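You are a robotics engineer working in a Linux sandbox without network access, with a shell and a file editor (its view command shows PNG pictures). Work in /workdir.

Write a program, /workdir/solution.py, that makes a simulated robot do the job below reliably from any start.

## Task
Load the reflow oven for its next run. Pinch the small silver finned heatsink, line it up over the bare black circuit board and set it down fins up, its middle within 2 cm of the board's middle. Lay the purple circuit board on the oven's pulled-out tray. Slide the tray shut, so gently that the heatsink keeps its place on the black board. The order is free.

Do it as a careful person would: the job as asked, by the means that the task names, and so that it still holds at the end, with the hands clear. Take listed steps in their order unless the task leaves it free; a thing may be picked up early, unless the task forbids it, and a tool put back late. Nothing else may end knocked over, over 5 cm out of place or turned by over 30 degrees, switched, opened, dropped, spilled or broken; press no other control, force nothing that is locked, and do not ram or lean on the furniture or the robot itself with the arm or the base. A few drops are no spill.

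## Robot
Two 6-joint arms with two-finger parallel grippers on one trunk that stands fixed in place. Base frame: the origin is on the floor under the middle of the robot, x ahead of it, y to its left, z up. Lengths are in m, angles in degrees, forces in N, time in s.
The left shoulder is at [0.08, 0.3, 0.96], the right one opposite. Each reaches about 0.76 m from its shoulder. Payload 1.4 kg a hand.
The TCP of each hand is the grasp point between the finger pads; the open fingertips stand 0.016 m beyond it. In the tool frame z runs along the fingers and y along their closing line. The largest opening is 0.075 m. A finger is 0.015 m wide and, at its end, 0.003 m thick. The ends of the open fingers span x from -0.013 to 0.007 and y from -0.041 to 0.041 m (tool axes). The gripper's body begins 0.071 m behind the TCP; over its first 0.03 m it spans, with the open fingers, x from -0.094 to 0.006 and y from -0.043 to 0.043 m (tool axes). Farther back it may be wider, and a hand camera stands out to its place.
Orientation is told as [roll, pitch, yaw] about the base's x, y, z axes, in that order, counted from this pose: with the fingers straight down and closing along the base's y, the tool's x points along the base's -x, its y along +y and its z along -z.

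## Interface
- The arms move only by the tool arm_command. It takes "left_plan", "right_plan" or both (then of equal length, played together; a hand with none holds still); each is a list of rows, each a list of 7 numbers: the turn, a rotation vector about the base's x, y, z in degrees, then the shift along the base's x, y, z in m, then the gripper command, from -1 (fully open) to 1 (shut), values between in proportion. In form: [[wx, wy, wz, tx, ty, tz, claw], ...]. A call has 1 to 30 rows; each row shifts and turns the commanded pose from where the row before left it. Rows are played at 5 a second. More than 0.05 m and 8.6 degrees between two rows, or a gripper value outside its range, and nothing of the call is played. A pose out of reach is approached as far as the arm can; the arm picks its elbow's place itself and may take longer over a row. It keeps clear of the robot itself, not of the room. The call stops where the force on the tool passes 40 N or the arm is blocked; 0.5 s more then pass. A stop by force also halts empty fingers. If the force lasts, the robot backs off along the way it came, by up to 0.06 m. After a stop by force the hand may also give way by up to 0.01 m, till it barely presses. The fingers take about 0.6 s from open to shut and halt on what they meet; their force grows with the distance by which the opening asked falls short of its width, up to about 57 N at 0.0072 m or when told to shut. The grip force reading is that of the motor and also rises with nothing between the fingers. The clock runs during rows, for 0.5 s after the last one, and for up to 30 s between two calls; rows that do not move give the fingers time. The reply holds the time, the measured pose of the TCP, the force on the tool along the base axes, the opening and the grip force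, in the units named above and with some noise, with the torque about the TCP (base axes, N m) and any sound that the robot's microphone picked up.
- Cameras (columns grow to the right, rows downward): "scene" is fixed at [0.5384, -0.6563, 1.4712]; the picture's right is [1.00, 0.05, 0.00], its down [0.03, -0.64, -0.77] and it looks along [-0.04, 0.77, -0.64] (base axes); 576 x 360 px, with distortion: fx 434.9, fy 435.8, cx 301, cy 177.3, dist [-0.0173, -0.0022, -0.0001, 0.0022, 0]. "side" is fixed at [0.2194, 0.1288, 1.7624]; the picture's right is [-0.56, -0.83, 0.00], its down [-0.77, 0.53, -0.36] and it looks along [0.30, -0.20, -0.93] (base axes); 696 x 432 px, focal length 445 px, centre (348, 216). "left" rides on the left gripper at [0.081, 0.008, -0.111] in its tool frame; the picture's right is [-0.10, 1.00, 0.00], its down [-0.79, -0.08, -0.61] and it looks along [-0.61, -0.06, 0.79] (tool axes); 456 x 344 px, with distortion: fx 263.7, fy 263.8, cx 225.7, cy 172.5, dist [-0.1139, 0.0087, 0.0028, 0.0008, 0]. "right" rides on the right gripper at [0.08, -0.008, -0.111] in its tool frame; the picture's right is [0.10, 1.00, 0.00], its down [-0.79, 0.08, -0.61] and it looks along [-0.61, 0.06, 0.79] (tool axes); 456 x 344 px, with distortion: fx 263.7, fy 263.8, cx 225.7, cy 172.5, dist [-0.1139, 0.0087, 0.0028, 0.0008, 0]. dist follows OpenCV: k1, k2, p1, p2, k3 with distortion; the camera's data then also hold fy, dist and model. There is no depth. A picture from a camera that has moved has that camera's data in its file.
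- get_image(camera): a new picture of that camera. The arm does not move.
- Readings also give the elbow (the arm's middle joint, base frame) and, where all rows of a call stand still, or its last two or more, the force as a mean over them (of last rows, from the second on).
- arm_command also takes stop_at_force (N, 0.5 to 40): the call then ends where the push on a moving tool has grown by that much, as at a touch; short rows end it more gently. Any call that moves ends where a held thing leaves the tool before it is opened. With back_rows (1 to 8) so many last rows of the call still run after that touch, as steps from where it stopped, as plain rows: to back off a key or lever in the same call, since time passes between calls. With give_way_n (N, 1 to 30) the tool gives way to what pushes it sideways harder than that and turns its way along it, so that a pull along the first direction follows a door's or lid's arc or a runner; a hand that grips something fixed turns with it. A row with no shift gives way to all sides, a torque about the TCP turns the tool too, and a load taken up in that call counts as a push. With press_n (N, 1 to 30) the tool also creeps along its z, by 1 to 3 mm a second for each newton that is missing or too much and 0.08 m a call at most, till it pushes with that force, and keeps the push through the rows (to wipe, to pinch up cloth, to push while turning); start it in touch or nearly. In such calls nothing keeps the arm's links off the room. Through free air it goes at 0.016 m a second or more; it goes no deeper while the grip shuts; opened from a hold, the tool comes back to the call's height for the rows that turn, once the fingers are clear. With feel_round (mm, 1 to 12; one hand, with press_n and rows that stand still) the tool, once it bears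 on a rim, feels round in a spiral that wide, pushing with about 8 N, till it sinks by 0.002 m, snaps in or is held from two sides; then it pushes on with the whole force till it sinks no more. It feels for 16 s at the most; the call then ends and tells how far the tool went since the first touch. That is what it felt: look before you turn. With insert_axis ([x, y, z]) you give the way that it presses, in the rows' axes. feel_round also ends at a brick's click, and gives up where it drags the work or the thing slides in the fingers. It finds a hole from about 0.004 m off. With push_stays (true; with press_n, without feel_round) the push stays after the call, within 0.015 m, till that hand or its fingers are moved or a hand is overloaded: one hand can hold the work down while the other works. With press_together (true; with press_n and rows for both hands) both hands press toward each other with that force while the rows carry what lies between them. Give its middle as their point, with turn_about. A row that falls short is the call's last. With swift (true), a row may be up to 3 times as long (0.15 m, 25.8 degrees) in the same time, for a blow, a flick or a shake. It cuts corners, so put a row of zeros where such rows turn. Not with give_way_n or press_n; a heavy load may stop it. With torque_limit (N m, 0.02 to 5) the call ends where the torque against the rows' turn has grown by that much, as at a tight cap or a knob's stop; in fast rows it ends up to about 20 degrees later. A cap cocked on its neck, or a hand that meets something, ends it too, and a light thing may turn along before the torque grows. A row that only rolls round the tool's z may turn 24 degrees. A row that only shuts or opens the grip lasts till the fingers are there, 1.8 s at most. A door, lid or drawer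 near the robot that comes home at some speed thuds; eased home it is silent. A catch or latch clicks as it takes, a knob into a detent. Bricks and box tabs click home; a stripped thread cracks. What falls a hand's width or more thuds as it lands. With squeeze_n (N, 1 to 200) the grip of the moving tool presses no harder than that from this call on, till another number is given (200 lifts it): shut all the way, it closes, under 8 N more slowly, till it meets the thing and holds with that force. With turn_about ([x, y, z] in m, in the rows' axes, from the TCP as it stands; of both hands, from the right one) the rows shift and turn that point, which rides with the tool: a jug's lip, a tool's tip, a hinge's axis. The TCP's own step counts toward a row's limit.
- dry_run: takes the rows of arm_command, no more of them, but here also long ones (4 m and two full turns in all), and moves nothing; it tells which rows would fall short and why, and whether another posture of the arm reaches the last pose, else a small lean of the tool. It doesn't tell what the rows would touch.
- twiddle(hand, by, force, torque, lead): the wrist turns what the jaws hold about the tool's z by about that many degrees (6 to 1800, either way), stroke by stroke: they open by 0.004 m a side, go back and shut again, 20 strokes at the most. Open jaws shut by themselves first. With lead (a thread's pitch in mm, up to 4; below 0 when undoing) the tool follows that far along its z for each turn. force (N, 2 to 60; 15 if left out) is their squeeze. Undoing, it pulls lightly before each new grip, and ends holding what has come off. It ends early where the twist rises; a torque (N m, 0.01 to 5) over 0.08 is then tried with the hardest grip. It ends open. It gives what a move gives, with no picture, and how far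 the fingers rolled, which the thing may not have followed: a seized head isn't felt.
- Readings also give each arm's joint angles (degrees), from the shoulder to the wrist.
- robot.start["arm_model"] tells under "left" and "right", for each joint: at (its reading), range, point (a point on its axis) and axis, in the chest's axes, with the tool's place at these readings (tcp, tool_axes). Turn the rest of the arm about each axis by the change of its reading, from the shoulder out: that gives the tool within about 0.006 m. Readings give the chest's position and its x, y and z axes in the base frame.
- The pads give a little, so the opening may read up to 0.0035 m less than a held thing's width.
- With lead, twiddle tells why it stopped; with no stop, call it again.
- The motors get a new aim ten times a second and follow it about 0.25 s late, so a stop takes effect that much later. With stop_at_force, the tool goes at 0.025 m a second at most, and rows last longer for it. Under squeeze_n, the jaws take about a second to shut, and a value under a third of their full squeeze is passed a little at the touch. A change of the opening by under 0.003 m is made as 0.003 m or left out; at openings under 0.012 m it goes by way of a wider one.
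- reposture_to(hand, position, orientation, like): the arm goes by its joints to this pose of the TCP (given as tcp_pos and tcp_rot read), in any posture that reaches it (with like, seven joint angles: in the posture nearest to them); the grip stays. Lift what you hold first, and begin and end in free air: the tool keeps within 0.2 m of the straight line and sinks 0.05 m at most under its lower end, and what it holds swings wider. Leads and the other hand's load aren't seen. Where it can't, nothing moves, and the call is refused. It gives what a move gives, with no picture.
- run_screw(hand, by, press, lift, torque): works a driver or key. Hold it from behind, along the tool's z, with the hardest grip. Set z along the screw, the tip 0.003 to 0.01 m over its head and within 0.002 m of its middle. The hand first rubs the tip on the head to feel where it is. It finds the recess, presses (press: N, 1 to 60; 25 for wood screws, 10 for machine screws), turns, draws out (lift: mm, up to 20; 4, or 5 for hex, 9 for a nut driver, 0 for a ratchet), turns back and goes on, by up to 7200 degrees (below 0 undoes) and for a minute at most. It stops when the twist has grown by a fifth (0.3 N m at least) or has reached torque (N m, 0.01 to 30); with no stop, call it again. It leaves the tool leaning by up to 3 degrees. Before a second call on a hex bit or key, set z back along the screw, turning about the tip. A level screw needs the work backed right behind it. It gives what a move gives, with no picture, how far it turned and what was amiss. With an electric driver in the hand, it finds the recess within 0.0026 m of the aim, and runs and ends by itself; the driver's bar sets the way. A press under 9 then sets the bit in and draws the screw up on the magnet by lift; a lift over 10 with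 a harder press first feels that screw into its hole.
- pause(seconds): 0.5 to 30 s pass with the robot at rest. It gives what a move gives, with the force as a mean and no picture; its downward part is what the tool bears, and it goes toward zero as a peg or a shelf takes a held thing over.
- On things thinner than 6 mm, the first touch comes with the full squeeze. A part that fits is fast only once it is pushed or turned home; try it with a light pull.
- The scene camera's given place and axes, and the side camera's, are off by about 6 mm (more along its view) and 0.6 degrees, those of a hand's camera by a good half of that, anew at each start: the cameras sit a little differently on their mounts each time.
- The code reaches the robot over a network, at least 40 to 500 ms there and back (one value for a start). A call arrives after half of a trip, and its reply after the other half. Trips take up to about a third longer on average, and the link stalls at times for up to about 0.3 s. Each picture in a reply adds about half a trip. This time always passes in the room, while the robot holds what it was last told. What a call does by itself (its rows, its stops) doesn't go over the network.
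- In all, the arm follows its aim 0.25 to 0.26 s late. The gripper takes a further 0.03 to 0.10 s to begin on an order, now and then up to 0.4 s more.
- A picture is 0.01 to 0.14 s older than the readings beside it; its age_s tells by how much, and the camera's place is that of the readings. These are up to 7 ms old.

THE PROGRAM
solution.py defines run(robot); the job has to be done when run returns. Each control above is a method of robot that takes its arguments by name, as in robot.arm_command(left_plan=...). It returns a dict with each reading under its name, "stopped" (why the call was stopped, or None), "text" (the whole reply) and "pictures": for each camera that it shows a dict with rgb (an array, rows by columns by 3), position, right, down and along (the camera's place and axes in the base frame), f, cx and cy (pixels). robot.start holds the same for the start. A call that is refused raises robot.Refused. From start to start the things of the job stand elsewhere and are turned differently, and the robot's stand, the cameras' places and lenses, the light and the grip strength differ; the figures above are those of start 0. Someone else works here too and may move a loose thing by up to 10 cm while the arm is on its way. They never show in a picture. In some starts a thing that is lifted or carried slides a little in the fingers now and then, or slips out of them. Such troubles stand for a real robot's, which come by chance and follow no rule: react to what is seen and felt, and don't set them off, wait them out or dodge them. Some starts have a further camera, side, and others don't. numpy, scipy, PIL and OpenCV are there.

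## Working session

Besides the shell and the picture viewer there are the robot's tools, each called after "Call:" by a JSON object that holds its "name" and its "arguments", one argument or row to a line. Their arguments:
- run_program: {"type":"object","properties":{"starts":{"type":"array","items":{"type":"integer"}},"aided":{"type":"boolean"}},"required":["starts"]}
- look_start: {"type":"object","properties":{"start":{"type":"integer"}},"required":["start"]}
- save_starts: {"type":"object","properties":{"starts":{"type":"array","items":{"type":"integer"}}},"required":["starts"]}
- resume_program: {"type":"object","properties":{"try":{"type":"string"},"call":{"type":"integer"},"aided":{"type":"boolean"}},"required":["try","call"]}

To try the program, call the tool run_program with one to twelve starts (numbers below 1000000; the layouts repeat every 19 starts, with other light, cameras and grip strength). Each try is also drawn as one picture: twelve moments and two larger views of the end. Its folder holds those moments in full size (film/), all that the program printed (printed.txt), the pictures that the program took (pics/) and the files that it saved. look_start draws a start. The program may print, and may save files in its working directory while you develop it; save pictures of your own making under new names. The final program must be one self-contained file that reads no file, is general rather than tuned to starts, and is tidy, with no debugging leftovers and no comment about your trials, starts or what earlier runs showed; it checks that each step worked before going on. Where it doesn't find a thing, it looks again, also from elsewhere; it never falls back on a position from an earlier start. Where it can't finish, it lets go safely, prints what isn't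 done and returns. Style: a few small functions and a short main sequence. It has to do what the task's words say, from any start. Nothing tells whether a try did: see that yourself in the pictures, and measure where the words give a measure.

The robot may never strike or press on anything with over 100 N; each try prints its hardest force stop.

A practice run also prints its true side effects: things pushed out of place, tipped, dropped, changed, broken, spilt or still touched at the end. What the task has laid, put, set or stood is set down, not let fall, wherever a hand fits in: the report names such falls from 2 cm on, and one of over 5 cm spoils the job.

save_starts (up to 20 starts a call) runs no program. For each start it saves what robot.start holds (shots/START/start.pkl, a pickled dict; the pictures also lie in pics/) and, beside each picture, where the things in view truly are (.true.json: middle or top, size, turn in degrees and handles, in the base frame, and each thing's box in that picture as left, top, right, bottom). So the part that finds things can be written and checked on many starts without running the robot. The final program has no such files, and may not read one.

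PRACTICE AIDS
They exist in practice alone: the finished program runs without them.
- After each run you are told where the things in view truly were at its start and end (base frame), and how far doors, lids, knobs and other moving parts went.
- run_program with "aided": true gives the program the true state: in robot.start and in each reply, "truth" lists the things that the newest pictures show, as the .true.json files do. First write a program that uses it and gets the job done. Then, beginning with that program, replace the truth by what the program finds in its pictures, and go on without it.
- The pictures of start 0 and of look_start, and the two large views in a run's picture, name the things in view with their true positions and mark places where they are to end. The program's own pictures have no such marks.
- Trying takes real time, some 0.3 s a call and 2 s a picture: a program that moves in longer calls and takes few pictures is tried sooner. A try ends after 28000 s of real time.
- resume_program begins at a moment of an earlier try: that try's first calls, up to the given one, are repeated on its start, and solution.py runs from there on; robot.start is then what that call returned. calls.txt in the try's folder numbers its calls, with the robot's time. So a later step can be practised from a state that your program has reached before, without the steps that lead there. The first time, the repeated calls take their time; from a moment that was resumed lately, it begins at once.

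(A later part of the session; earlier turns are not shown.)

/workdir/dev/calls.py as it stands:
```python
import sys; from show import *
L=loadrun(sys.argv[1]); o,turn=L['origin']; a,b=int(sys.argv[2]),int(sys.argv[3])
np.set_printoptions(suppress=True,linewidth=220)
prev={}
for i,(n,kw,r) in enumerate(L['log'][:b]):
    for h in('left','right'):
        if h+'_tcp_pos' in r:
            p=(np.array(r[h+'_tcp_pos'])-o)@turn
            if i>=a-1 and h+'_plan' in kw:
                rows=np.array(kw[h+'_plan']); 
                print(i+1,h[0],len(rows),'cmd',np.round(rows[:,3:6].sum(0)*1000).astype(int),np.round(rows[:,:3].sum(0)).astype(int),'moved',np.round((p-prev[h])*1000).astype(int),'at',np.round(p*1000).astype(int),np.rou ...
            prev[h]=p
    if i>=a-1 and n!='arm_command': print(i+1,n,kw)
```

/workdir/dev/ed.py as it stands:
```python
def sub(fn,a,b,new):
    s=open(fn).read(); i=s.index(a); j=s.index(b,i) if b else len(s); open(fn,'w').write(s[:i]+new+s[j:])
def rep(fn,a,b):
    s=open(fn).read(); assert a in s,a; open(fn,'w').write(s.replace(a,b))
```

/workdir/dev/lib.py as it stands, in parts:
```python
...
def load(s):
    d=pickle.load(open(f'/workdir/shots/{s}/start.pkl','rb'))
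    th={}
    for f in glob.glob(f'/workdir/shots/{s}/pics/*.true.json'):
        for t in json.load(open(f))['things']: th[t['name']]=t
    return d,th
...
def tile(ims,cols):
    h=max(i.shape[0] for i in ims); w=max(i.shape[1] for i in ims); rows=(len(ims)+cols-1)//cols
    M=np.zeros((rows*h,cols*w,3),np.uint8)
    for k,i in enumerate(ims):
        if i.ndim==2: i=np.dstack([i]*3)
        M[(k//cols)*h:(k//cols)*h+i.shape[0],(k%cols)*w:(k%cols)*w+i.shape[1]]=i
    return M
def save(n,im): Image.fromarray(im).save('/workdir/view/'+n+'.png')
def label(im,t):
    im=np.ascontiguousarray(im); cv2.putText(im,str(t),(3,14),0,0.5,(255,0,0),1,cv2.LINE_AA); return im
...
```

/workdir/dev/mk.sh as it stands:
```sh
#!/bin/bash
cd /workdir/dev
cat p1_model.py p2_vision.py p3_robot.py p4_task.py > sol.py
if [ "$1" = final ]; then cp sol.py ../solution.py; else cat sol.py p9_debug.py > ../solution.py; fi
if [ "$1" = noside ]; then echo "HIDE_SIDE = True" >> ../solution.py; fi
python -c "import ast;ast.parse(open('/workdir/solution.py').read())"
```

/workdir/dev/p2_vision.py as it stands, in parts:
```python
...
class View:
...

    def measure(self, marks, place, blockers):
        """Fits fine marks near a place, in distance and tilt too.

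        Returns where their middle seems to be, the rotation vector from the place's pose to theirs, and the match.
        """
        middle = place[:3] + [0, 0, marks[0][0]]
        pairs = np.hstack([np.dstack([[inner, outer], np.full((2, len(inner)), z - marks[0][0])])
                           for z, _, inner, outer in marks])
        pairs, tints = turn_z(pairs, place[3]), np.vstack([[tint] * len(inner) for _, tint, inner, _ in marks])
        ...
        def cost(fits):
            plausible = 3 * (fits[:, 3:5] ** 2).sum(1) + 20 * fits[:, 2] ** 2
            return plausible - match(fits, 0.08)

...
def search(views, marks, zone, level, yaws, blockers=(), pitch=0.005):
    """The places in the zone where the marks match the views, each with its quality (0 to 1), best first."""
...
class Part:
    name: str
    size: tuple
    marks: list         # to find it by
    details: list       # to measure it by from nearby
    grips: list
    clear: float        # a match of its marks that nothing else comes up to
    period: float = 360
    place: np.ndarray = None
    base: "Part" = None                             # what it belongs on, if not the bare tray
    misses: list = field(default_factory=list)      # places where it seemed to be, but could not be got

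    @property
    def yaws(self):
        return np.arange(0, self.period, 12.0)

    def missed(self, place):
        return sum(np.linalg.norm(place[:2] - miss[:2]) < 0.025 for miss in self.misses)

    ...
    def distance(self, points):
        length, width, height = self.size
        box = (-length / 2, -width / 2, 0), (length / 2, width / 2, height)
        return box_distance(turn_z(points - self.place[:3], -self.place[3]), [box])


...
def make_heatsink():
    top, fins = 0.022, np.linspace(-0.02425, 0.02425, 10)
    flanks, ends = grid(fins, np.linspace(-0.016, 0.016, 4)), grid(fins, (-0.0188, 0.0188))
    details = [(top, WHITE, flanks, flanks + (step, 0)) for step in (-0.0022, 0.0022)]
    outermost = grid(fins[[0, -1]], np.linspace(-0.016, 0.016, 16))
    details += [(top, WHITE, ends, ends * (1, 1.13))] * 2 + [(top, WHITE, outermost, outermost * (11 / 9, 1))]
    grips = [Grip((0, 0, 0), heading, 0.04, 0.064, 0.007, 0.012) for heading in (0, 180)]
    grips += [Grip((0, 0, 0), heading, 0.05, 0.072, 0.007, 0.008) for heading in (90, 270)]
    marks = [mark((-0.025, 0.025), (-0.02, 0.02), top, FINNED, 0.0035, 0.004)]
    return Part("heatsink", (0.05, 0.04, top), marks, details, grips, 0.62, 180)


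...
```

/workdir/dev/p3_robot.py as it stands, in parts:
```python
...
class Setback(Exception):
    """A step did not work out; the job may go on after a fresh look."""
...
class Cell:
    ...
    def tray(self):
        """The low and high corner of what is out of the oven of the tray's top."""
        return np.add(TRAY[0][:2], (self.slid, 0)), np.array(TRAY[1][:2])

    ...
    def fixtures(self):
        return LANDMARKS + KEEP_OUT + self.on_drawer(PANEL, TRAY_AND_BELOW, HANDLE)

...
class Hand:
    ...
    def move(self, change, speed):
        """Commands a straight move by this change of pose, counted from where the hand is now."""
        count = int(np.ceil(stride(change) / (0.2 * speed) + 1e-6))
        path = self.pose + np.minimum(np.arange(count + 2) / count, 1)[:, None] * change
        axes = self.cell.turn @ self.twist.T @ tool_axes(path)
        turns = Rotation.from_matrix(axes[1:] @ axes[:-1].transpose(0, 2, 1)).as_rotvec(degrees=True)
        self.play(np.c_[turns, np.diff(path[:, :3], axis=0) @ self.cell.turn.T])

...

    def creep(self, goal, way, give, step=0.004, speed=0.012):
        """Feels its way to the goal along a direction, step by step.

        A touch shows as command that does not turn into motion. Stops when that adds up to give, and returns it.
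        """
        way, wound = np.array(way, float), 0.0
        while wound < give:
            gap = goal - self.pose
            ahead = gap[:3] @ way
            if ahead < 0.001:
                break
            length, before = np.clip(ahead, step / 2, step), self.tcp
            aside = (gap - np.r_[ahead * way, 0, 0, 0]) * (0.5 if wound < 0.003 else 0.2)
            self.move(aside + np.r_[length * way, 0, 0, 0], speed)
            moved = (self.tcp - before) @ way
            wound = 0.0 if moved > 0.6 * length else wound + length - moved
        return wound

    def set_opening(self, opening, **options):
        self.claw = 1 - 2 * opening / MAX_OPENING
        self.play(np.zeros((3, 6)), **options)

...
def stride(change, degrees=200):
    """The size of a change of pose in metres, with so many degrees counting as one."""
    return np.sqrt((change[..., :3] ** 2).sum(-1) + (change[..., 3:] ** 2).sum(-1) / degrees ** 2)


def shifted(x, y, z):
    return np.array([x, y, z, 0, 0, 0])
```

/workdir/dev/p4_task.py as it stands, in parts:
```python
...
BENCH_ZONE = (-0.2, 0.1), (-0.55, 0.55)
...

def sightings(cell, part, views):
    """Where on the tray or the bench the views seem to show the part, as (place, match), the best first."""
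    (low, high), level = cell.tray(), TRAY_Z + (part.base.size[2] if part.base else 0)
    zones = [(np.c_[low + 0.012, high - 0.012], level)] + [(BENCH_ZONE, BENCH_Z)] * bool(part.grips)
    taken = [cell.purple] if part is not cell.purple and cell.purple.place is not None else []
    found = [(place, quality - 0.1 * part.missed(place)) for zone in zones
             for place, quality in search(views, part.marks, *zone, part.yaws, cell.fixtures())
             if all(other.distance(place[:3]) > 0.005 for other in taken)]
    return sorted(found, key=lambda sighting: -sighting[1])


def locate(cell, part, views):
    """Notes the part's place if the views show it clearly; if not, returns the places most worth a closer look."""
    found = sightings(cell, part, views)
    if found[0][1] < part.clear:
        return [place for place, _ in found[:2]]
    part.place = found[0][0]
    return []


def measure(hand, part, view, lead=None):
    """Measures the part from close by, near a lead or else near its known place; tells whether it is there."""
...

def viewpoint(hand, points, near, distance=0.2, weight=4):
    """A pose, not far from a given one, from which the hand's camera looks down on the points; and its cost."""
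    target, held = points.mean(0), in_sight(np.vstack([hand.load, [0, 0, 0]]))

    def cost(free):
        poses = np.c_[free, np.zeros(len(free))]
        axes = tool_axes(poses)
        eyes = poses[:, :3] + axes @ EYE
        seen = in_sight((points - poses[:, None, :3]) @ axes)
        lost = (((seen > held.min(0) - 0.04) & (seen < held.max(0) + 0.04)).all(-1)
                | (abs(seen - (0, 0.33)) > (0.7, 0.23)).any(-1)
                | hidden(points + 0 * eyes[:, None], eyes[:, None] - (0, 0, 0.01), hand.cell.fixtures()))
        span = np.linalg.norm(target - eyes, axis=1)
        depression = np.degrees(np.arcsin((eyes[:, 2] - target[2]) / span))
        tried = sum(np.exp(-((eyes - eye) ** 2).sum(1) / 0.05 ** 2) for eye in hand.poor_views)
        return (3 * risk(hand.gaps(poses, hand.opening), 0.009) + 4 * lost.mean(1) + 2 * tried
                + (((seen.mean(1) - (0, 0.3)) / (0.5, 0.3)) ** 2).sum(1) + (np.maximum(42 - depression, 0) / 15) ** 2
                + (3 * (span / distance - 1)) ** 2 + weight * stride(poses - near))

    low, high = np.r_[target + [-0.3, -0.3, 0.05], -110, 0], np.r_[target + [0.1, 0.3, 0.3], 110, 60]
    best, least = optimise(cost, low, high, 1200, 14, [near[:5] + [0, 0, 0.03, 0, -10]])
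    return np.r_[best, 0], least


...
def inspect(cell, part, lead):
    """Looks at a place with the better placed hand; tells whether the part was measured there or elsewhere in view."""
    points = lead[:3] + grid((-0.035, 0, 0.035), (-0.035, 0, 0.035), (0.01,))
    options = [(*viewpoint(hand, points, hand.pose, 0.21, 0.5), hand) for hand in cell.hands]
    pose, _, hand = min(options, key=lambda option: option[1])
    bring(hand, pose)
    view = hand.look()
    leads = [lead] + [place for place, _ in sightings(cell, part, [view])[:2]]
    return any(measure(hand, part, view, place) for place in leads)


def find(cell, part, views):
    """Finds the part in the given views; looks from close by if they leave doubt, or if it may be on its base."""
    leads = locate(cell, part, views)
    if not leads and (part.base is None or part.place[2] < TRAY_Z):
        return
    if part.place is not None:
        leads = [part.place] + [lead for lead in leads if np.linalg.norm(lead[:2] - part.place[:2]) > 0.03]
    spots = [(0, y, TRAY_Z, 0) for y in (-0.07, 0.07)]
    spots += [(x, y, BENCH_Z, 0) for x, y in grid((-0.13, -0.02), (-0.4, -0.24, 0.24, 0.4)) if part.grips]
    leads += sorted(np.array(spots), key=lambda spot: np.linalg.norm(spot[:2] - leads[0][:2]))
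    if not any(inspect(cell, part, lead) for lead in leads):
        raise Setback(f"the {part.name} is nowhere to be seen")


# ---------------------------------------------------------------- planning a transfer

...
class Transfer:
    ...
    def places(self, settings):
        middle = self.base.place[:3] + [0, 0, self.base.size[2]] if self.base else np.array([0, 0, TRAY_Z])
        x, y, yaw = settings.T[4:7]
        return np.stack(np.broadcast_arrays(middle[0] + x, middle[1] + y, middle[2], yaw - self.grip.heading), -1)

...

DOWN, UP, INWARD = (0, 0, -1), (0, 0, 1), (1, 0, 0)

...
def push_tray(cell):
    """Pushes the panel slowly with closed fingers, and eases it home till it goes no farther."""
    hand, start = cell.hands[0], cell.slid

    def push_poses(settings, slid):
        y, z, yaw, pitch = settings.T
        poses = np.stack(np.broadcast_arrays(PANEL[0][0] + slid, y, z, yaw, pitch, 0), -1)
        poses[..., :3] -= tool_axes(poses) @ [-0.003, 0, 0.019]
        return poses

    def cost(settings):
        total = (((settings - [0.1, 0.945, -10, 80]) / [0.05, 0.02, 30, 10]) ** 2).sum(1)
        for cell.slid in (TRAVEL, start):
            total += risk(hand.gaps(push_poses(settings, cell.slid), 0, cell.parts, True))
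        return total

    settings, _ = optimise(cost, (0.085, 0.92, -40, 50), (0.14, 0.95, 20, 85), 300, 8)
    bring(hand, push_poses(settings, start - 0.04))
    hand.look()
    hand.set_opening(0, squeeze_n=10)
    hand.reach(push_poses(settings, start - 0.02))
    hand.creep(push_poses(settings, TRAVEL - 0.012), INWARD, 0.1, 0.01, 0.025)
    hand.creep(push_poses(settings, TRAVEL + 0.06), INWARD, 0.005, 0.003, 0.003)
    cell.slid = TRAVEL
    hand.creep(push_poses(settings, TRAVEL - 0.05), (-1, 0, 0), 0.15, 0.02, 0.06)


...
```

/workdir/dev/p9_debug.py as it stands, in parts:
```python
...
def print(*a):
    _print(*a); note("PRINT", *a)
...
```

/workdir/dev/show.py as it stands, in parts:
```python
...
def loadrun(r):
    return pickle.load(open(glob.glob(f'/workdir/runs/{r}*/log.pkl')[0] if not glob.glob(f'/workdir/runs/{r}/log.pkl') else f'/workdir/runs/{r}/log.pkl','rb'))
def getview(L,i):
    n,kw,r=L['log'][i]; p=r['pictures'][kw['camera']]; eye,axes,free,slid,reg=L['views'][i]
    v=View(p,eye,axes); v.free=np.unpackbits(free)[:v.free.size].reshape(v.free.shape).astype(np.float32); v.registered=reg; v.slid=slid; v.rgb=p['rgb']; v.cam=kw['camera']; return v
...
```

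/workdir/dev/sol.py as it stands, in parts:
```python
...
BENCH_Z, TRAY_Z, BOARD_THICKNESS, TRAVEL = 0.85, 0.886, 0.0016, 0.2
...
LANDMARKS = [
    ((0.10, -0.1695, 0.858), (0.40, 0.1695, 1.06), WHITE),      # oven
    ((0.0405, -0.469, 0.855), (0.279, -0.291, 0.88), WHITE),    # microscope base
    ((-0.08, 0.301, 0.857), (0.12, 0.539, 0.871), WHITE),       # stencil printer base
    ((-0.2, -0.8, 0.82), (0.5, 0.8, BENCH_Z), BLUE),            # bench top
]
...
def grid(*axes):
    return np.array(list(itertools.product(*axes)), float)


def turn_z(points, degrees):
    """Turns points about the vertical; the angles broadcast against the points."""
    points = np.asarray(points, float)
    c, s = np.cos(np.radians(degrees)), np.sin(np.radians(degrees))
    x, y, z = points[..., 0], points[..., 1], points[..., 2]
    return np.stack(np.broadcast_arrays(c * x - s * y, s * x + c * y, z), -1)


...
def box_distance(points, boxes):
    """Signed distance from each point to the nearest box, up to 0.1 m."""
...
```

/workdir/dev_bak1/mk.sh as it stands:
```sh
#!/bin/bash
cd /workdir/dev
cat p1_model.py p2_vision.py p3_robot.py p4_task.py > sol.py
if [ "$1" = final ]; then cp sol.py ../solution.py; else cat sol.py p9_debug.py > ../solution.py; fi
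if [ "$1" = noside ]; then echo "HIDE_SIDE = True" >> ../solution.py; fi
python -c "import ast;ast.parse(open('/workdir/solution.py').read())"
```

```bash
cd /workdir/dev; python calls.py 011_start30 170 196 | cut -c1-110; python calls.py 011_start33 181 194| cut -c1-110; python calls.py 011_start27 168 181| cut -c1-110; cd ../runs; grep -E "measure|search|plan|travel" 011_start31/notes.txt | sed -n '/search ? 4 views/h; 24,60p' | cut -c1-150
```

```text
170 l 4 cmd [10  0  0] [0 0 0] moved [10  0  0] at [-78 115 951] [  2 -79  -7] F [-11   4   2] op 0.0006 
171 l 4 cmd [10  0  0] [0 0 0] moved [10  0  0] at [-68 115 951] [  2 -79  -7] F [-11   4   2] op 0.0006 
172 l 4 cmd [10  0  0] [0 0 0] moved [10  0  0] at [-57 115 951] [  2 -79  -7] F [-11   4   2] op 0.0006 
173 l 4 cmd [10  0  0] [0 0 0] moved [10  0  0] at [-47 115 951] [  2 -79  -7] F [-11   4   3] op 0.0006 
174 l 4 cmd [10  0  0] [0 0 0] moved [10  0  0] at [-37 115 951] [  2 -79  -7] F [-10   3   3] op 0.0006 
175 l 4 cmd [10  0  0] [0 0 0] moved [9 0 0] at [-28 115 951] [  1 -79  -7] F [-11   4   2] op 0.0006 
176 l 4 cmd [10  0  0] [0 0 0] moved [9 0 0] at [-19 115 951] [  3 -79  -8] F [-12   5   2] op 0.0006 
177 l 4 cmd [10  0  0] [0 0 0] moved [11  0  0] at [ -8 115 951] [  3 -79  -8] F [-13   4   3] op 0.0006 
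178 l 4 cmd [10  0  0] [0 0 0] moved [10  0  0] at [  3 115 951] [  2 -79  -7] F [-12   4   2] op 0.0006 
179 l 4 cmd [10  0  0] [0 0 0] moved [10  0  0] at [ 13 115 951] [  2 -79  -7] F [-13   4   3] op 0.0006 
180 l 4 cmd [10  0  0] [0 0 0] moved [10  0  0] at [ 23 115 951] [  2 -80  -7] F [-13   5   2] op 0.0006 
181 l 4 cmd [10  0 -1] [0 0 0] moved [11  0  0] at [ 33 115 951] [  2 -79  -8] F [-13   4   3] op 0.0006 
182 l 3 cmd [ 5  0 -1] [0 0 0] moved [5 0 0] at [ 39 115 951] [  2 -79  -7] F [-12   5   2] op 0.0006 
183 l 7 cmd [3 0 0] [0 0 0] moved [3 0 0] at [ 42 115 952] [  2 -79  -7] F [-12   4   2] op 0.0006 
184 l 7 cmd [ 3  0 -1] [0 0 0] moved [2 0 0] at [ 44 115 951] [  2 -79  -8] F [-12   4   2] op 0.0006 
185 l 7 cmd [ 3  0 -1] [0 0 0] moved [ 4 -1 -1] at [ 48 115 951] [  2 -80  -7] F [-11   4   2] op 0.0004 
186 l 7 cmd [3 0 0] [0 0 0] moved [2 0 0] at [ 50 114 951] [  2 -79  -8] F [-13   4   2] op 0.0006 
187 l 7 cmd [3 0 0] [0 0 0] moved [4 0 0] at [ 54 114 951] [  2 -79  -7] F [-13   5   3] op 0.0006 
188 l 7 cmd [3 0 0] [0 0 0] moved [3 0 0] at [ 56 115 951] [  2 -79  -7] F [-12   4   2] op 0.0004 
189 l 7 cmd [3 0 0] [0 0 0] moved [3 0 0] at [ 59 115 951] [  2 -79  -7] F [-17   5   3] op 0.0006 
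190 l 7 cmd [3 0 0] [0 0 0] moved [0 0 0] at [ 60 115 951] [  3 -78  -8] F [-18   5   4] op 0.0006 
191 l 8 cmd [3 0 0] [0 0 0] moved [0 0 0] at [ 60 115 950] [  6 -78 -11] F [-21   6   6] op 0.0006 
192 l 3 cmd [-20   0   0] [ 0 -1  0] moved [ -9   1 -17] at [ 51 116 934] [  0 -80  -6] F [ 5 -3  0] op 0.0003
193 l 3 cmd [-20   0   3] [0 0 0] moved [-19   2  -1] at [ 32 117 932] [  1 -79  -7] F [ 7 -3  0] op 0.0003 
194 l 3 cmd [-20  -1   9] [0 0 0] moved [-21  -2  10] at [ 11 115 942] [  1 -79  -7] F [ 6 -2 -1] op 0.0003 
195 l 3 cmd [-13   0   4] [0 0 0] moved [-12   0   3] at [ -1 115 945] [  2 -79  -8] F [ 5 -2 -1] op 0.0003 
196 l 2 cmd [-13  10   5] [0 2 0] moved [-12   7  11] at [-13 122 956] [ -1 -78  -4] F [ 5 -3  0] op 0.0003 
181 l 4 cmd [10  0 -1] [0 0 0] moved [10  0  0] at [ 48 106 939] [  1 -73  -6] F [-10   3   3] op 0.0 
182 l 7 cmd [ 3  0 -1] [0 0 0] moved [4 0 0] at [ 52 106 938] [  1 -73  -6] F [-10   2   2] op 0.0 
183 l 7 cmd [3 0 0] [0 0 0] moved [3 0 0] at [ 55 106 938] [  1 -73  -5] F [-10   3   2] op 0.0 
184 l 7 cmd [3 0 0] [0 0 0] moved [3 0 0] at [ 58 106 938] [  1 -73  -5] F [-9  1  2] op 0.0 
185 l 7 cmd [3 0 0] [0 0 0] moved [3 0 0] at [ 60 106 938] [  1 -72  -6] F [-13   2   2] op 0.0 
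186 l 7 cmd [3 0 0] [0 0 0] moved [3 0 0] at [ 63 106 938] [  1 -72  -6] F [-8  2  3] op 0.0 
187 l 7 cmd [3 0 0] [0 0 0] moved [ 3  0 -1] at [ 66 106 937] [  1 -72  -5] F [-11   2   2] op 0.0 
188 l 7 cmd [3 0 0] [0 0 0] moved [3 0 0] at [ 69 106 937] [  0 -72  -5] F [-11   2   3] op 0.0 
189 l 7 cmd [3 0 0] [0 0 0] moved [1 0 0] at [ 70 106 938] [  2 -72  -6] F [-13   3   4] op 0.0 
190 l 8 cmd [3 0 0] [0 0 0] moved [0 0 0] at [ 70 106 938] [  3 -71  -8] F [-17   4   5] op 0.0 
191 l 3 cmd [-20   0   0] [ 0 -1  0] moved [-16   6 -35] at [ 54 112 903] [  4 -70  -9] F [ 6 -4 -2] op 0.0 
192 l 4 cmd [-20  -3  17] [-1 -1  0] moved [-16   1  24] at [ 38 113 927] [  3 -72  -7] F [ 7 -1 -2] op 0.0 
193 l 3 cmd [-20  -3   5] [0 0 0] moved [-20  -5   8] at [ 18 108 935] [  2 -72  -6] F [ 3 -1  0] op 0.0 
194 l 2 cmd [-10  -1   1] [0 0 0] moved [-10   0   1] at [  8 109 935] [  1 -72  -6] F [ 5 -3 -1] op 0.0 
168 l 3 cmd [5 1 1] [0 0 0] moved [5 0 0] at [ 58 105 939] [  0 -70  -6] F [-9  1  0] op 0.0 
169 l 7 cmd [3 1 1] [0 0 0] moved [3 0 0] at [ 60 105 940] [  0 -70  -6] F [-9  2 -1] op 0.0 
170 l 7 cmd [3 1 0] [0 0 0] moved [3 0 0] at [ 64 105 940] [  0 -71  -5] F [-9  1 -1] op 0.0 
171 l 7 cmd [3 1 0] [0 0 0] moved [2 0 0] at [ 65 105 940] [  0 -70  -6] F [-9  2 -1] op 0.0 
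172 l 7 cmd [3 1 0] [0 0 0] moved [4 0 0] at [ 69 105 940] [  0 -71  -5] F [-8  1 -1] op 0.0 
173 l 7 cmd [3 1 0] [0 0 0] moved [3 0 0] at [ 72 105 940] [  0 -71  -5] F [-9  2  0] op 0.0 
174 l 7 cmd [3 1 0] [0 0 0] moved [2 0 1] at [ 74 106 941] [  0 -71  -5] F [-9  1 -1] op 0.0 
175 l 7 cmd [3 0 0] [0 0 0] moved [3 0 0] at [ 78 106 941] [  0 -71  -5] F [-11   2  -1] op 0.0 
176 l 7 cmd [3 0 0] [0 0 0] moved [0 0 0] at [ 78 106 941] [  0 -70  -6] F [-14   3   0] op 0.0 
177 l 7 cmd [3 0 0] [0 0 0] moved [ 0  0 -3] at [ 78 106 938] [  2 -70  -7] F [-14   3   0] op 0.0 
178 l 3 cmd [-20   0   1] [ 0 -1  0] moved [ 0  8 10] at [ 77 114 948] [ -2 -73  -2] F [ 3 -4 -1] op 0.0 
179 l 3 cmd [-20  -2  -1] [0 0 0] moved [-12   7   9] at [ 65 121 956] [ -3 -75   0] F [ 6 -2 -1] op 0.0 
180 l 4 cmd [-20  -8  -8] [ 0  2 -1] moved [-20  -9  -6] at [ 45 113 950] [ -2 -73  -3] F [ 5 -2 -1] op 0.0 
181 l 3 cmd [-20  -3  -5] [0 1 0] moved [-20  -2  -5] at [ 25 111 945] [ -1 -72  -4] F [ 4 -2  0] op 0.0 
[78] travel right [-156 -326  938][-25  32   0] off [-1 -1 -1][0 0 0] least 52
[79]   measure heats True q0.99 dep39 d19 moved [-1 -5 -2] [0.7 1. ] [-131 -336  850][157] true [-132 -336  861][-23]
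[83] travel right [-158 -324  913][-25  50   0] off [1 0 0][0 0 0] least 29
[84]   measure heats False q0.38 [-131 -336  850][157] true [-132 -336  861][-23]
[85] plan right heatsink base head 180 [ 2.159  0.009 49.815  0.222 -0.    -0.    32.353  1.55  -0.231  0.3  ] cost 1.11 gaps 15 15
[88] travel right [-156 -327  944][-21  26   0] off [-1  1  1][0 0 0] least 43
[89]   measure heats True q0.99 dep42 d20 moved [ 2  2 -3] [0.6 0.6] [-131 -337  850][158] true [-132 -336  861][-23]
[93] travel right [-156 -328  913][-20  50   0] off [1 0 2][0 0 0] least 31
[94]   measure heats False q0.41 [-131 -337  850][158] true [-132 -336  861][-23]
[113] travel right [  -5 -142  978][31 42  0] off [ 0 -1  0][0 0 0] least 32
[114]   measure black True q0.92 dep32 d22 moved [ 1  0 -2] [-0.2  0.9] [  46 -113  886][101] true [  46 -114  887][101]
[116] travel right [  14 -133  950][31 51  0] off [-6 -2  8][ 0 -3  0] least 38
[117]   measure black True q0.88 dep26 d20 moved [ 1  0 -1] [0.3 1.4] [  46 -113  886][102] true [  46 -114  887][101]
[144] travel right [-307 -432 1050][ 0 20  0] off [-3 -4 -1][0 0 0] least 42
[148]   search ? 4 views [0 1 0][0] q0.88 next0.31 
[148]   search purpl 4 views [-13  64 886][-82] q0.72 next0.22 true [-13  64 893][-82]
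[148]   search heats 4 views [  49 -119  888][31] q0.72 next0.36 true [  49 -121  899][31]
[148]   search heats 4 views [100 318 850][-180] q0.54 next0.49 true [  49 -121  899][31]
[151] travel right [  -7 -154  991][23 42  0] off [2 0 6][0 1 0] least 49
[152]   search heats 1 views [-30  34 888][113] q0.32 next0.32 true [  49 -121  899][31]
[152]   measure heats False q0.51 [  49 -119  888][31] true [  49 -121  899][31]
[152]   measure heats False q0.24 [ -15 -134  888][72] true [  49 -121  899][31]
[152]   measure heats False q0.29 [ -22 -138  888][-5] true [  49 -121  899][31]
[155] travel right [-307 -432 1050][ 0 20  0] off [-4 -1 -5][ 0 -1  0] least 56
[158] travel left [-42 -44 991][-19  33   0] off [2 2 1][1 0 1] least 45
[159]   search heats 1 views [  49 -130  888][116] q0.50 next0.41 true [  49 -121  899][31]
[159]   search heats 1 views [  45 -282  850][1] q0.41 next0.31 true [  49 -121  899][31]
[159]   measure heats False q0.28 [  0 -70 886][0] true [  49 -121  899][31]
[159]   measure heats False q0.40 [  49 -130  888][116] true [  49 -121  899][31]
[159]   measure heats True q0.85 dep28 d29 moved [ 1 -1 -2] [-0.  -0.8] [  50 -119  888][31] true [  49 -121  899][31]
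[159]   search black 4 views [-13  63 886][-82] q0.60 next0.39 true [  46 -114  887][101]
[162] travel left [-175   98  951][-4 77  0] off [0 1 4][ 0  1 -1] least 38
[203] travel left [-319  228 1050][ 0 20  0] off [-1  0  0][0 0 0] least 52
[207]   search ? 4 views [199  -4   0][0] q0.75 next0.21 
```

```bash
cd /workdir/dev; grep -E "measure|search heats|travel" ../runs/011_start24/notes.txt | tail -32 | cut -c1-140; for s in 30 33 27 20; do python - <<E
from show import *
L=loadrun('011_start$s'); rows=[np.array(kw['left_plan']) for n,kw,r in L['log'] if 'left_plan' in kw and kw['left_plan'][0][6]==1 and r['left_opening']<0.003]
R=np.array([r[:,:6].sum(0) for r in rows]); k=np.where(R[:,3]<-0.015)[0][0]; print($s,len(R),(R[2:k].sum(0)*[1,1,1,1e3,1e3,1e3]).round(1))
E
done; python show.py 011_start31:152,159 011_start24:150,153,157,164
```

```text
[109] travel right [-22 -33 986][38 40  0] off [3 3 0][0 0 0] least 29
[110]   measure black True q0.95 dep33 d24 moved [ 0  4 -4] [-0.3 -0.4] [ 44  -7 886][158] true [ 43  -6 887][158]
[114] travel right [  6 -48 951][57 45 -6] off [ 0  1 -3][0 0 0] least 19
[115]   measure black True q0.90 dep23 d21 moved [ 1  1 -3] [-0.3 -0.9] [ 44  -8 886][158] true [ 43  -6 887][158]
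[138] travel right [-312 -283 1050][ 0 20  0] off [-6 -2 -1][ 0 -1  0] least 22
[142]   search heats 4 views [ 48  -6 888][65] q0.37 next0.29 true [ 38  -8 899][-33]
[142]   search heats 4 views [-57 317 850][178] q0.45 next0.44 true [ 38  -8 899][-33]
[145] travel right [-23 -28 992][16 41  0] off [-2 -1  1][0 0 0] least 52
[146]   search heats 1 views [-24  99 888][-1] q0.32 next0.30 true [ 38  -8 899][-33]
[146]   search heats 1 views [100 319 850][161] q0.33 next0.25 true [ 38  -8 899][-33]
[146]   measure heats False q0.68 [ 35  -4 888][-213] true [ 38  -8 899][-33]
[146]   measure heats False q0.35 [100 319 850][161] true [ 38  -8 899][-33]
[146]   measure heats False q0.37 [100 322 850][2] true [ 38  -8 899][-33]
[149] travel right [-312 -283 1050][ 0 20  0] off [-1 -2 -1][ 0 -1  0] least 53
[152] travel left [-98 315 956][-1 25  0] off [0 0 3][0 1 0] least 41
[153]   search heats 1 views [-54 319 850][4] q0.47 next0.37 true [ 38  -8 899][-33]
[153]   measure heats False q0.38 [-57 317 850][178] true [ 38  -8 899][-33]
[153]   measure heats False q0.41 [-54 319 850][4] true [ 38  -8 899][-33]
[153]   measure heats False q0.39 [-54 320 850][178] true [ 38  -8 899][-33]
[156] travel left [-103  290  952][35 30  0] off [-2  0  7][0 0 0] least 46
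[157]   search heats 1 views [-56 311 850][3] q0.48 next0.30 true [ 38  -8 899][-33]
[157]   measure heats False q0.41 [-57 317 850][0] true [ 38  -8 899][-33]
[157]   measure heats False q0.38 [-56 311 850][3] true [ 38  -8 899][-33]
[157]   measure heats False q0.41 [-55 311 850][178] true [ 38  -8 899][-33]
[160] travel left [-312  377 1050][ 0 20  0] off [-1 -1 -5][ 0 -1  0] least 57
[163] travel right [ -33 -113  988][31 34  0] off [2 0 1][0 0 0] least 42
[164]   search heats 1 views [ 46  -4 888][143] q0.38 next0.36 true [ 38  -8 899][-33]
[164]   measure heats False q0.19 [  0 -70 886][0] true [ 38  -8 899][-33]
[164]   measure heats True q0.90 dep26 d28 moved [ 1  1 -4] [ 0.6 -0.1] [ 38  -9 888][147] true [ 38  -8 899][-33]
[167] travel right [-312 -283 1050][ 0 20  0] off [-3 -4 -4][ 0 -1  0] least 44
[170] travel left [-175  102  951][-6 78  0] off [ 1  0 -1][0 0 0] least 35
[213] travel left [-312  377 1050][ 0 20  0] off [-2  4  1][ 0 -1  0] least 38
30 45 [-5.000e-01 -2.000e-01 -9.000e-01  2.424e+02  6.000e-01 -1.170e+01]
33 43 [  0.4   1.1   0.3 240.1   7.5 -14.5]
27 45 [ -1.6  -4.5   3.  257.   20.5  22.5]
20 38 [ -0.5  -5.9  -0.9 243.6  -5.8  27. ]Traceback (most recent call last):
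  File "/workdir/dev/show.py", line 30, in <module>
    r,idx=a.split(':'); L=loadrun(r); ims+=[draw(L,int(i)-1) for i in idx.split(',')]
                                            ~~~~^^^^^^^^^^^^
  File "/workdir/dev/show.py", line 11, in draw
    v=v or getview(L,i); im=v.rgb.copy(); m=v.free<.5; im[m]=(im[m]*.6+np.array([90,0,0])*.4+20).astype(np.uint8)
           ~~~~~~~^^^^^
  File "/workdir/dev/show.py", line 6, in getview
    n,kw,r=L['log'][i]; p=r['pictures'][kw['camera']]; eye,axes,free,slid,reg=L['views'][i]
                                        ~~^^^^^^^^^^
KeyError: 'camera'
```

```bash
cd /workdir/dev; python - <<'E'
from show import *
ims=[]
for r,i in (('011_start31',152),('011_start31',159),('011_start24',146),('011_start24',164),('011_start25',170),('011_start35',148)):
    L=loadrun(r); v=getview(L,i-1); ims.append(lib.label(cv2.resize(v.rgb,None,fx=1.4,fy=1.4,interpolation=cv2.INTER_CUBIC),f'{r} {i}'))
lib.save('a',lib.tile(ims,3))
E
```

```text
(no output)
```

View /workdir/view/a.png

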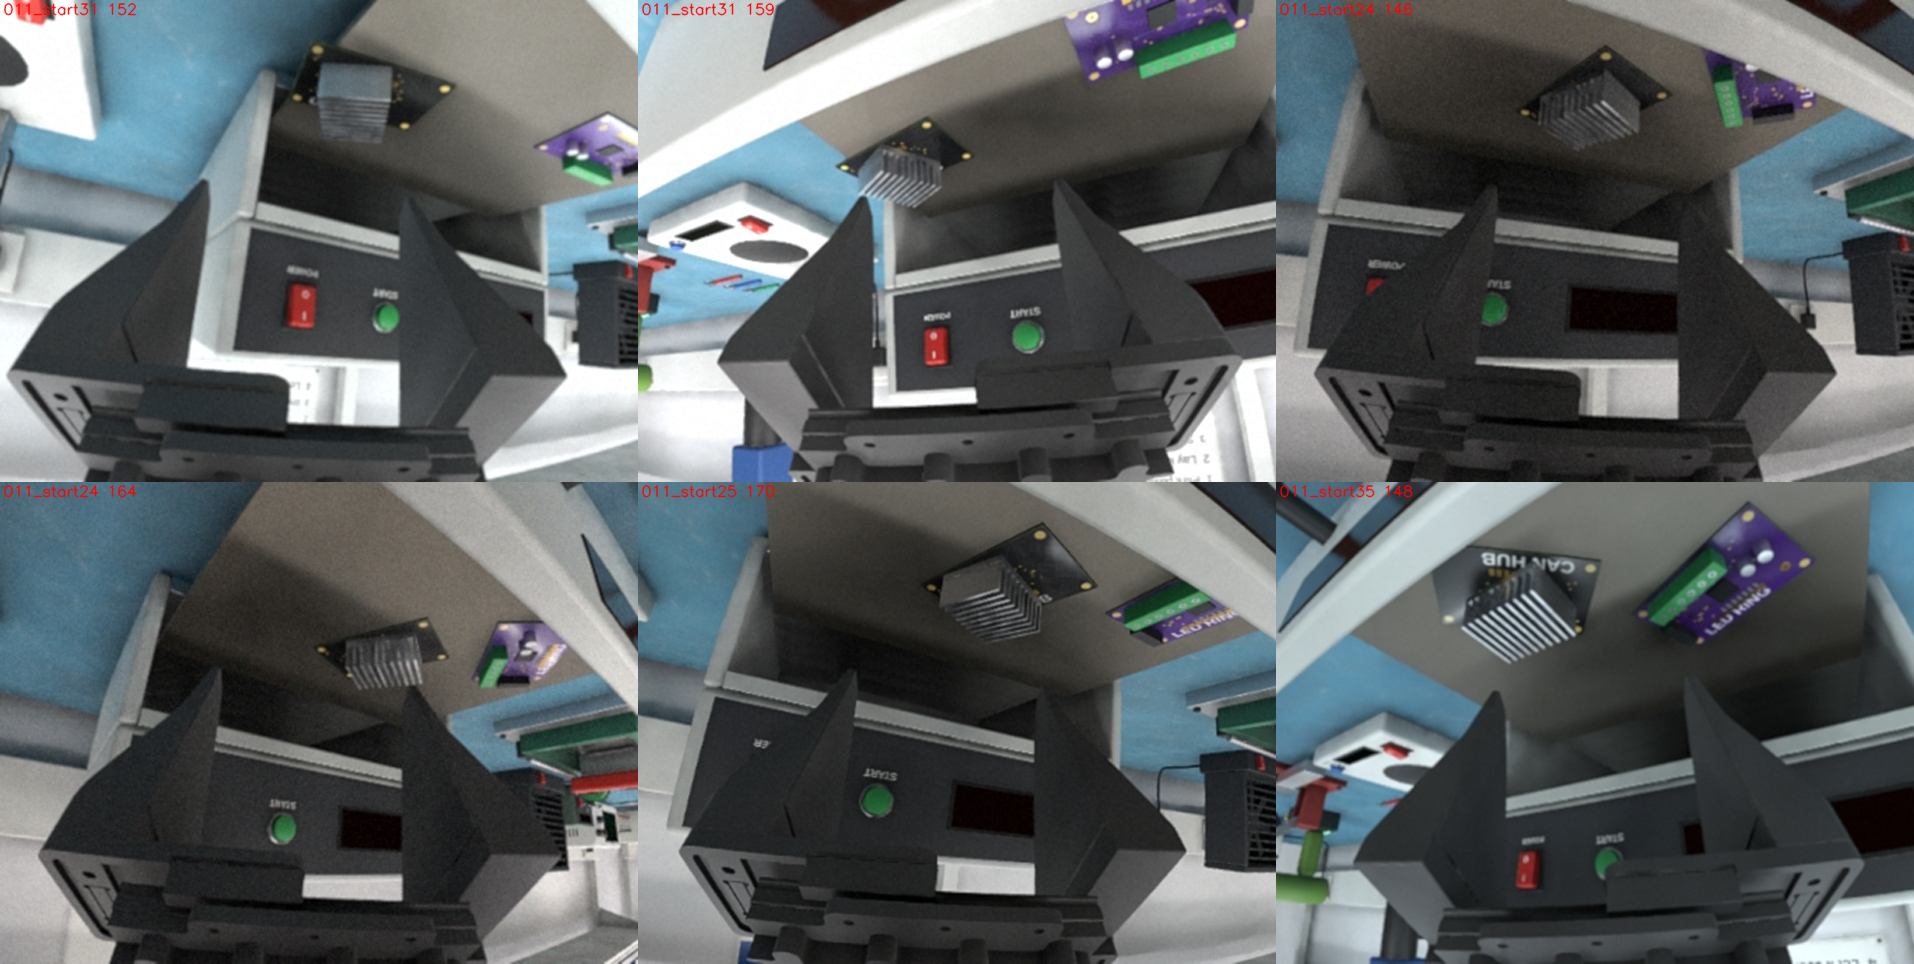

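```bash
cd /workdir/dev; cat > slide.py <<'E'
import sys,glob,pickle,numpy as np
from scipy.spatial.transform import Rotation as Ro
np.set_printoptions(suppress=True)
for d in sorted(sum([glob.glob(f'/workdir/runs/{a}_*') for a in sys.argv[1:]],[])):
    L=pickle.load(open(d+'/log.pkl','rb')); out=[]
    for h,name in(('left','lighting board'),('right','heatsink'),('right','lighting board'),('left','heatsink')):
        seq=[]
        for i,(n,kw,r) in enumerate(L['log']):
            t=next((t for t in r.get('truth') or [] if t['name']==name),None)
            if t is None or h+'_tcp_pos' not in r or r[h+'_grasp_force']<15 or r[h+'_opening']<0.003: continue
            R=Ro.from_euler('xyz',r[h+'_tcp_rot'],degrees=True).as_matrix()@np.diag([-1,1,-1])
            p=(np.array(t['centre'])-r[h+'_tcp_pos'])@R
            if np.linalg.norm(p)<0.08: seq.append((i+1,p*1000,r[h+'_opening']))
        if len(seq)>3:
            P=np.array([s[1] for s in seq]); J=np.linalg.norm(np.diff(P,axis=0),axis=1); k=J.argmax()
            out.append(f"{name[:4]} n{len(seq)} first{P[0].round()} last-first{(P[-1]-P[0]).round()} jump{J[k]:.0f}@{seq[k][0]}-{seq[k+1][0]}")
    print(d.split('/')[-1],' | '.join(out))
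E
python slide.py 008 011
```

```text
008_start0 ligh n43 first[ -1. -36.  15.] last-first[-1. -2. -3.] jump3@41-42 | heat n42 first[-12.  -1.  11.] last-first[-1.  3.  1.] jump3@132-134
008_start13 ligh n31 first[ -4. -20.  16.] last-first[ 2. -2.  1.] jump4@47-48 | heat n30 first[-11.   0.  14.] last-first[ 2.  2. 11.] jump4@139-140
008_start2 ligh n52 first[ 4. 40. 16.] last-first[ 7.  1. -1.] jump4@74-78 | heat n40 first[-0.  2. 18.] last-first[ 7. -4.  3.] jump3@140-141
008_start3 ligh n43 first[ -2. -34.  28.] last-first[14. -2. -2.] jump5@61-63 | heat n25 first[-2. -1. 10.] last-first[-0.  1.  2.] jump3@114-115
008_start5 ligh n34 first[ -5. -38.  16.] last-first[-2. -3. -2.] jump3@31-32 | heat n185 first[-10.  -3.  14.] last-first[-2.  4.  1.] jump3@324-326
008_start7 ligh n41 first[-12. -23.  17.] last-first[ 7.  5. 10.] jump4@42-43 | heat n29 first[-1.  0. 18.] last-first[ 2. -4.  3.] jump4@106-107
011_start20 ligh n31 first[  3. -38.  12.] last-first[-2. -0. -3.] jump3@38-39 | heat n24 first[-8.  1. 18.] last-first[ 3. -1.  2.] jump3@106-107
011_start23 ligh n29 first[ -2. -38.  12.] last-first[1. 4. 4.] jump3@73-74 | heat n27 first[-11.   1.   9.] last-first[-1.  4.  6.] jump5@126-127
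011_start24 ligh n28 first[  2. -37.  14.] last-first[-2. -2.  1.] jump5@37-38 | heat n31 first[-3. -3.  9.] last-first[3. 6. 2.] jump3@108-109
011_start25 ligh n36 first[ 4. 24.  8.] last-first[ 2. -3.  1.] jump2@58-59 | heat n30 first[ 8.  4. 25.] last-first[ 14.  -8. -12.] jump7@130-131
011_start27 ligh n20 first[-1. 24. 14.] last-first[-3. -2.  1.] jump1@45-46 | heat n24 first[-6.  1. 16.] last-first[0. 0. 1.] jump2@94-95
011_start28 ligh n25 first[ 9. 24. 17.] last-first[ 5.  3. -2.] jump2@42-43 | heat n21 first[-8.  2. 12.] last-first[ 2.  2. -1.] jump2@110-111
011_start29 ligh n27 first[ -8. -21.  18.] last-first[ 1. -1.  1.] jump3@47-51 | heat n24 first[ 1. -3. 14.] last-first[ 4.  1. -3.] jump4@106-108
011_start30 ligh n33 first[ 8. 22. 15.] last-first[ 2.  1. -1.] jump4@53-54 | heat n25 first[-4.  2. 11.] last-first[ 1.  0. -1.] jump3@105-106
011_start31 ligh n28 first[ -1. -39.  21.] last-first[-2.  1.  2.] jump2@36-37 | heat n27 first[-0. -3. 30.] last-first[ 7. -5. -2.] jump4@113-115
011_start33 ligh n33 first[-2. 22.  5.] last-first[ 1. -2.  5.] jump3@50-54 | heat n28 first[-5. -1. 10.] last-first[-1.  7. -2.] jump3@103-104
011_start35 ligh n27 first[ 3. 21. 13.] last-first[-1.  0.  2.] jump3@36-37 | heat n30 first[ 1. -3. 20.] last-first[11.  0. -3.] jump3@102-104
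011_start37 ligh n37 first[ 7. 26. 17.] last-first[-0. -0. -1.] jump3@58-62 | heat n34 first[-4.  1. 12.] last-first[ 2. -0.  0.] jump3@115-116
```

```bash
cd /workdir/dev; python - <<'E'
from ed import *
rep('p4_task.py','''def viewpoint(hand, points, near, distance=0.2, weight=4):
    """A pose, not far from a given one, from which the hand's camera looks down on the points; and its cost."""''',
'''def viewpoint(hand, points, near, weight=4, abeam=(0, 0, 0)):
    """A pose, not far from a given one, from which the hand's camera looks down on the points; and its cost.

    The line of sight is best square to the direction abeam.
    """''')
rep('p4_task.py','''                + (3 * (span / distance - 1)) ** 2 + weight * stride(poses - near))''',
'''                + (15 * (span - 0.2)) ** 2 + 4 * ((target - eyes) @ abeam / span) ** 2 + weight * stride(poses - near))''')
rep('p4_task.py','''    options = [(*viewpoint(hand, points, hand.pose, 0.21, 0.5), hand) for hand in cell.hands]
''','''    abeam = turn_z(part.grain, lead[3])
    options = [(*viewpoint(hand, points, hand.pose, 0.5, abeam), hand) for hand in cell.hands]
''')
rep('p2_vision.py','''    period: float = 360
''','''    period: float = 360
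    grain: tuple = (0, 0, 0)                        # the direction in which its details follow closely
''')
rep('p2_vision.py','grips, 0.62, 180)','grips, 0.62, 180, (1, 0, 0))')
sub('p4_task.py','def sightings','def locate','''def sightings(cell, part, views):
    """Where on the tray or the bench the views seem to show the part, as (place, match), the best first."""
    (low, high), level = cell.tray(), TRAY_Z + (part.base.size[2] if part.base else 0)
    zones = [(np.c_[low + 0.012, high - 0.012], level)] + [(BENCH_ZONE, BENCH_Z)] * bool(part.grips)
    taken = [cell.purple] if part is not cell.purple and cell.purple.place is not None else []
    found = [(place, quality - 0.1 * part.missed(place)) for zone in zones
             for place, quality in search(views, part.marks, *zone, part.yaws, cell.fixtures())
             if all(other.distance(place[:3]) > 0.005 for other in taken)
             and box_distance(place[None, :3] + [0, 0, 0.012], LANDMARKS[:3]) > 0]
    return sorted(found, key=lambda sighting: -sighting[1])


''')
sub('p4_task.py','def locate','def measure','''def locate(cell, part, views):
    """Notes the part's place if the views show it clearly; tells whether they do, and the likeliest places."""
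    found = sightings(cell, part, views)
    clear = bool(found) and found[0][1] >= part.clear
    if clear:
        part.place = found[0][0]
    return clear, [place for place, _ in found[:2]]


''')
sub('p4_task.py','def find(','# ---------------------------------------------------------------- planning','''def find(cell, part, views):
    """Finds the part in the given views; looks from close by if they leave doubt, or if it may be on its base."""
    clear, leads = locate(cell, part, views)
    if clear and (part.base is None or part.place[2] < TRAY_Z):
        return
    leads = [part.place] * 2 * (part.place is not None) + leads
    spots = [(0, y, TRAY_Z, 0) for y in (-0.07, 0.07)]
    spots += [(x, y, BENCH_Z, 0) for x, y in grid((-0.13, -0.02), (-0.4, -0.24, 0.24, 0.4)) if part.grips]
    leads += sorted(np.array(spots), key=lambda spot: sum(np.linalg.norm(spot[:2] - lead[:2]) for lead in leads))
    if not any(inspect(cell, part, lead) for lead in leads):
        raise Setback(f"the {part.name} is nowhere to be seen")


''')
sub('p3_robot.py','    def creep','    def set_opening','''    def creep(self, goal, way, give, step=0.004, speed=0.012, leeway=0.0):
        """Feels its way to the goal along a direction, step by step, steering back if it strays beyond the leeway.

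        A touch shows as command that does not turn into motion. Stops when that adds up to give, and returns it.
        """
        way, wound = np.array(way, float), 0.0
        while wound < give:
            gap = goal - self.pose
            ahead = gap[:3] @ way
            if ahead < 0.001:
                break
            length, before = np.clip(ahead, step / 2, step), self.tcp
            aside = gap - np.r_[ahead * way, 0, 0, 0]
            aside *= max(1 - leeway / (stride(aside) + 1e-9), 0) * (0.5 if wound < 0.003 else 0.2)
            self.move(aside + np.r_[length * way, 0, 0, 0], speed)
            moved = (self.tcp - before) @ way
            wound = 0.0 if moved > 0.6 * length else wound + length - moved
        return wound

''')
rep('p4_task.py','''    hand.creep(push_poses(settings, TRAVEL - 0.012), INWARD, 0.1, 0.01, 0.025)
    hand.creep(push_poses(settings, TRAVEL + 0.06), INWARD, 0.005, 0.003, 0.003)
    cell.slid = TRAVEL
    hand.creep(push_poses(settings, TRAVEL - 0.05), (-1, 0, 0), 0.15, 0.02, 0.06)
''','''    hand.creep(push_poses(settings, TRAVEL - 0.012), INWARD, 0.04, step=0.01, speed=0.025, leeway=0.02)
    hand.creep(push_poses(settings, TRAVEL + 0.06), INWARD, 0.005, step=0.003, speed=0.003, leeway=0.02)
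    cell.slid = TRAVEL
    hand.creep(hand.pose - shifted(0.05, 0, 0), OUTWARD, 0.15, step=0.015, speed=0.03)
''')
rep('p4_task.py','DOWN, UP, INWARD = (0, 0, -1), (0, 0, 1), (1, 0, 0)','DOWN, UP, INWARD, OUTWARD = (0, 0, -1), (0, 0, 1), (1, 0, 0), (-1, 0, 0)')
E
./mk.sh noside; grep -n "locate" p4_task.py; grep -h "creep left (1, 0, 0)" ../runs/011_*/notes.txt | cut -c1-90 | head -24
```

```text
54:def locate(cell, part, views):
142:    clear, leads = locate(cell, part, views)
351:    locate(cell, cell.black, cell.look())
400:    (locate if covered else find)(cell, cell.black, views)
[176] creep left (1, 0, 0) off [ 1  1 -1][0 0 0] wound 0
[181] creep left (1, 0, 0) off [-63   0  -2][ 0 -1  0] wound 7
[197] creep left (1, 0, 0) off [ 3 -1  0][0 0 0] wound 0
[201] creep left (1, 0, 0) off [-62  -2  -8][-1 -1  1] wound 5
[197] creep left (1, 0, 0) off [ 2  0 -1][0 0 0] wound 0
[203] creep left (1, 0, 0) off [-60  -1  -1][ 0 -1  1] wound 6
[202] creep left (1, 0, 0) off [ 2  0 -1][ 0 -1  0] wound 0
[209] creep left (1, 0, 0) off [-57   0  -1][ 0 -1  0] wound 7
[168] creep left (1, 0, 0) off [ 3 -2 -1][0 0 0] wound 0
[177] creep left (1, 0, 0) off [-49   0  -3][ 0 -1  1] wound 6
[182] creep left (1, 0, 0) off [0 0 0][0 0 0] wound 0
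[190] creep left (1, 0, 0) off [-54   0  -1][ 0 -1  1] wound 6
[169] creep left (1, 0, 0) off [2 1 0][0 0 0] wound 0
[177] creep left (1, 0, 0) off [-52   0   0][ 0 -1  1] wound 6
[182] creep left (1, 0, 0) off [2 0 1][0 0 0] wound 0
[191] creep left (1, 0, 0) off [-49   0   0][ 0 -1  1] wound 6
[187] creep left (1, 0, 0) off [1 0 0][0 0 0] wound 0
[194] creep left (1, 0, 0) off [-55   1  -1][ 0 -1  0] wound 5
[181] creep left (1, 0, 0) off [-1  0  1][0 0 0] wound 0
[190] creep left (1, 0, 0) off [-51   0   0][ 0 -1  1] wound 5
[178] creep left (1, 0, 0) off [ 2 -1  0][0 0 0] wound 0
[185] creep left (1, 0, 0) off [-55   3 -10][ 0 -3  0] wound 7
[203] creep left (1, 0, 0) off [0 0 1][0 0 0] wound 0
[210] creep left (1, 0, 0) off [-56   0   0][ 0 -1  1] wound 5
```

```bash
cd /workdir/dev; sed -i 's/TRAVEL - 0.012), INWARD/TRAVEL - 0.017), INWARD/' p4_task.py; ./mk.sh noside; cp sol.py sol012.py; tail -1 ../solution.py
```

```text
HIDE_SIDE = True
```

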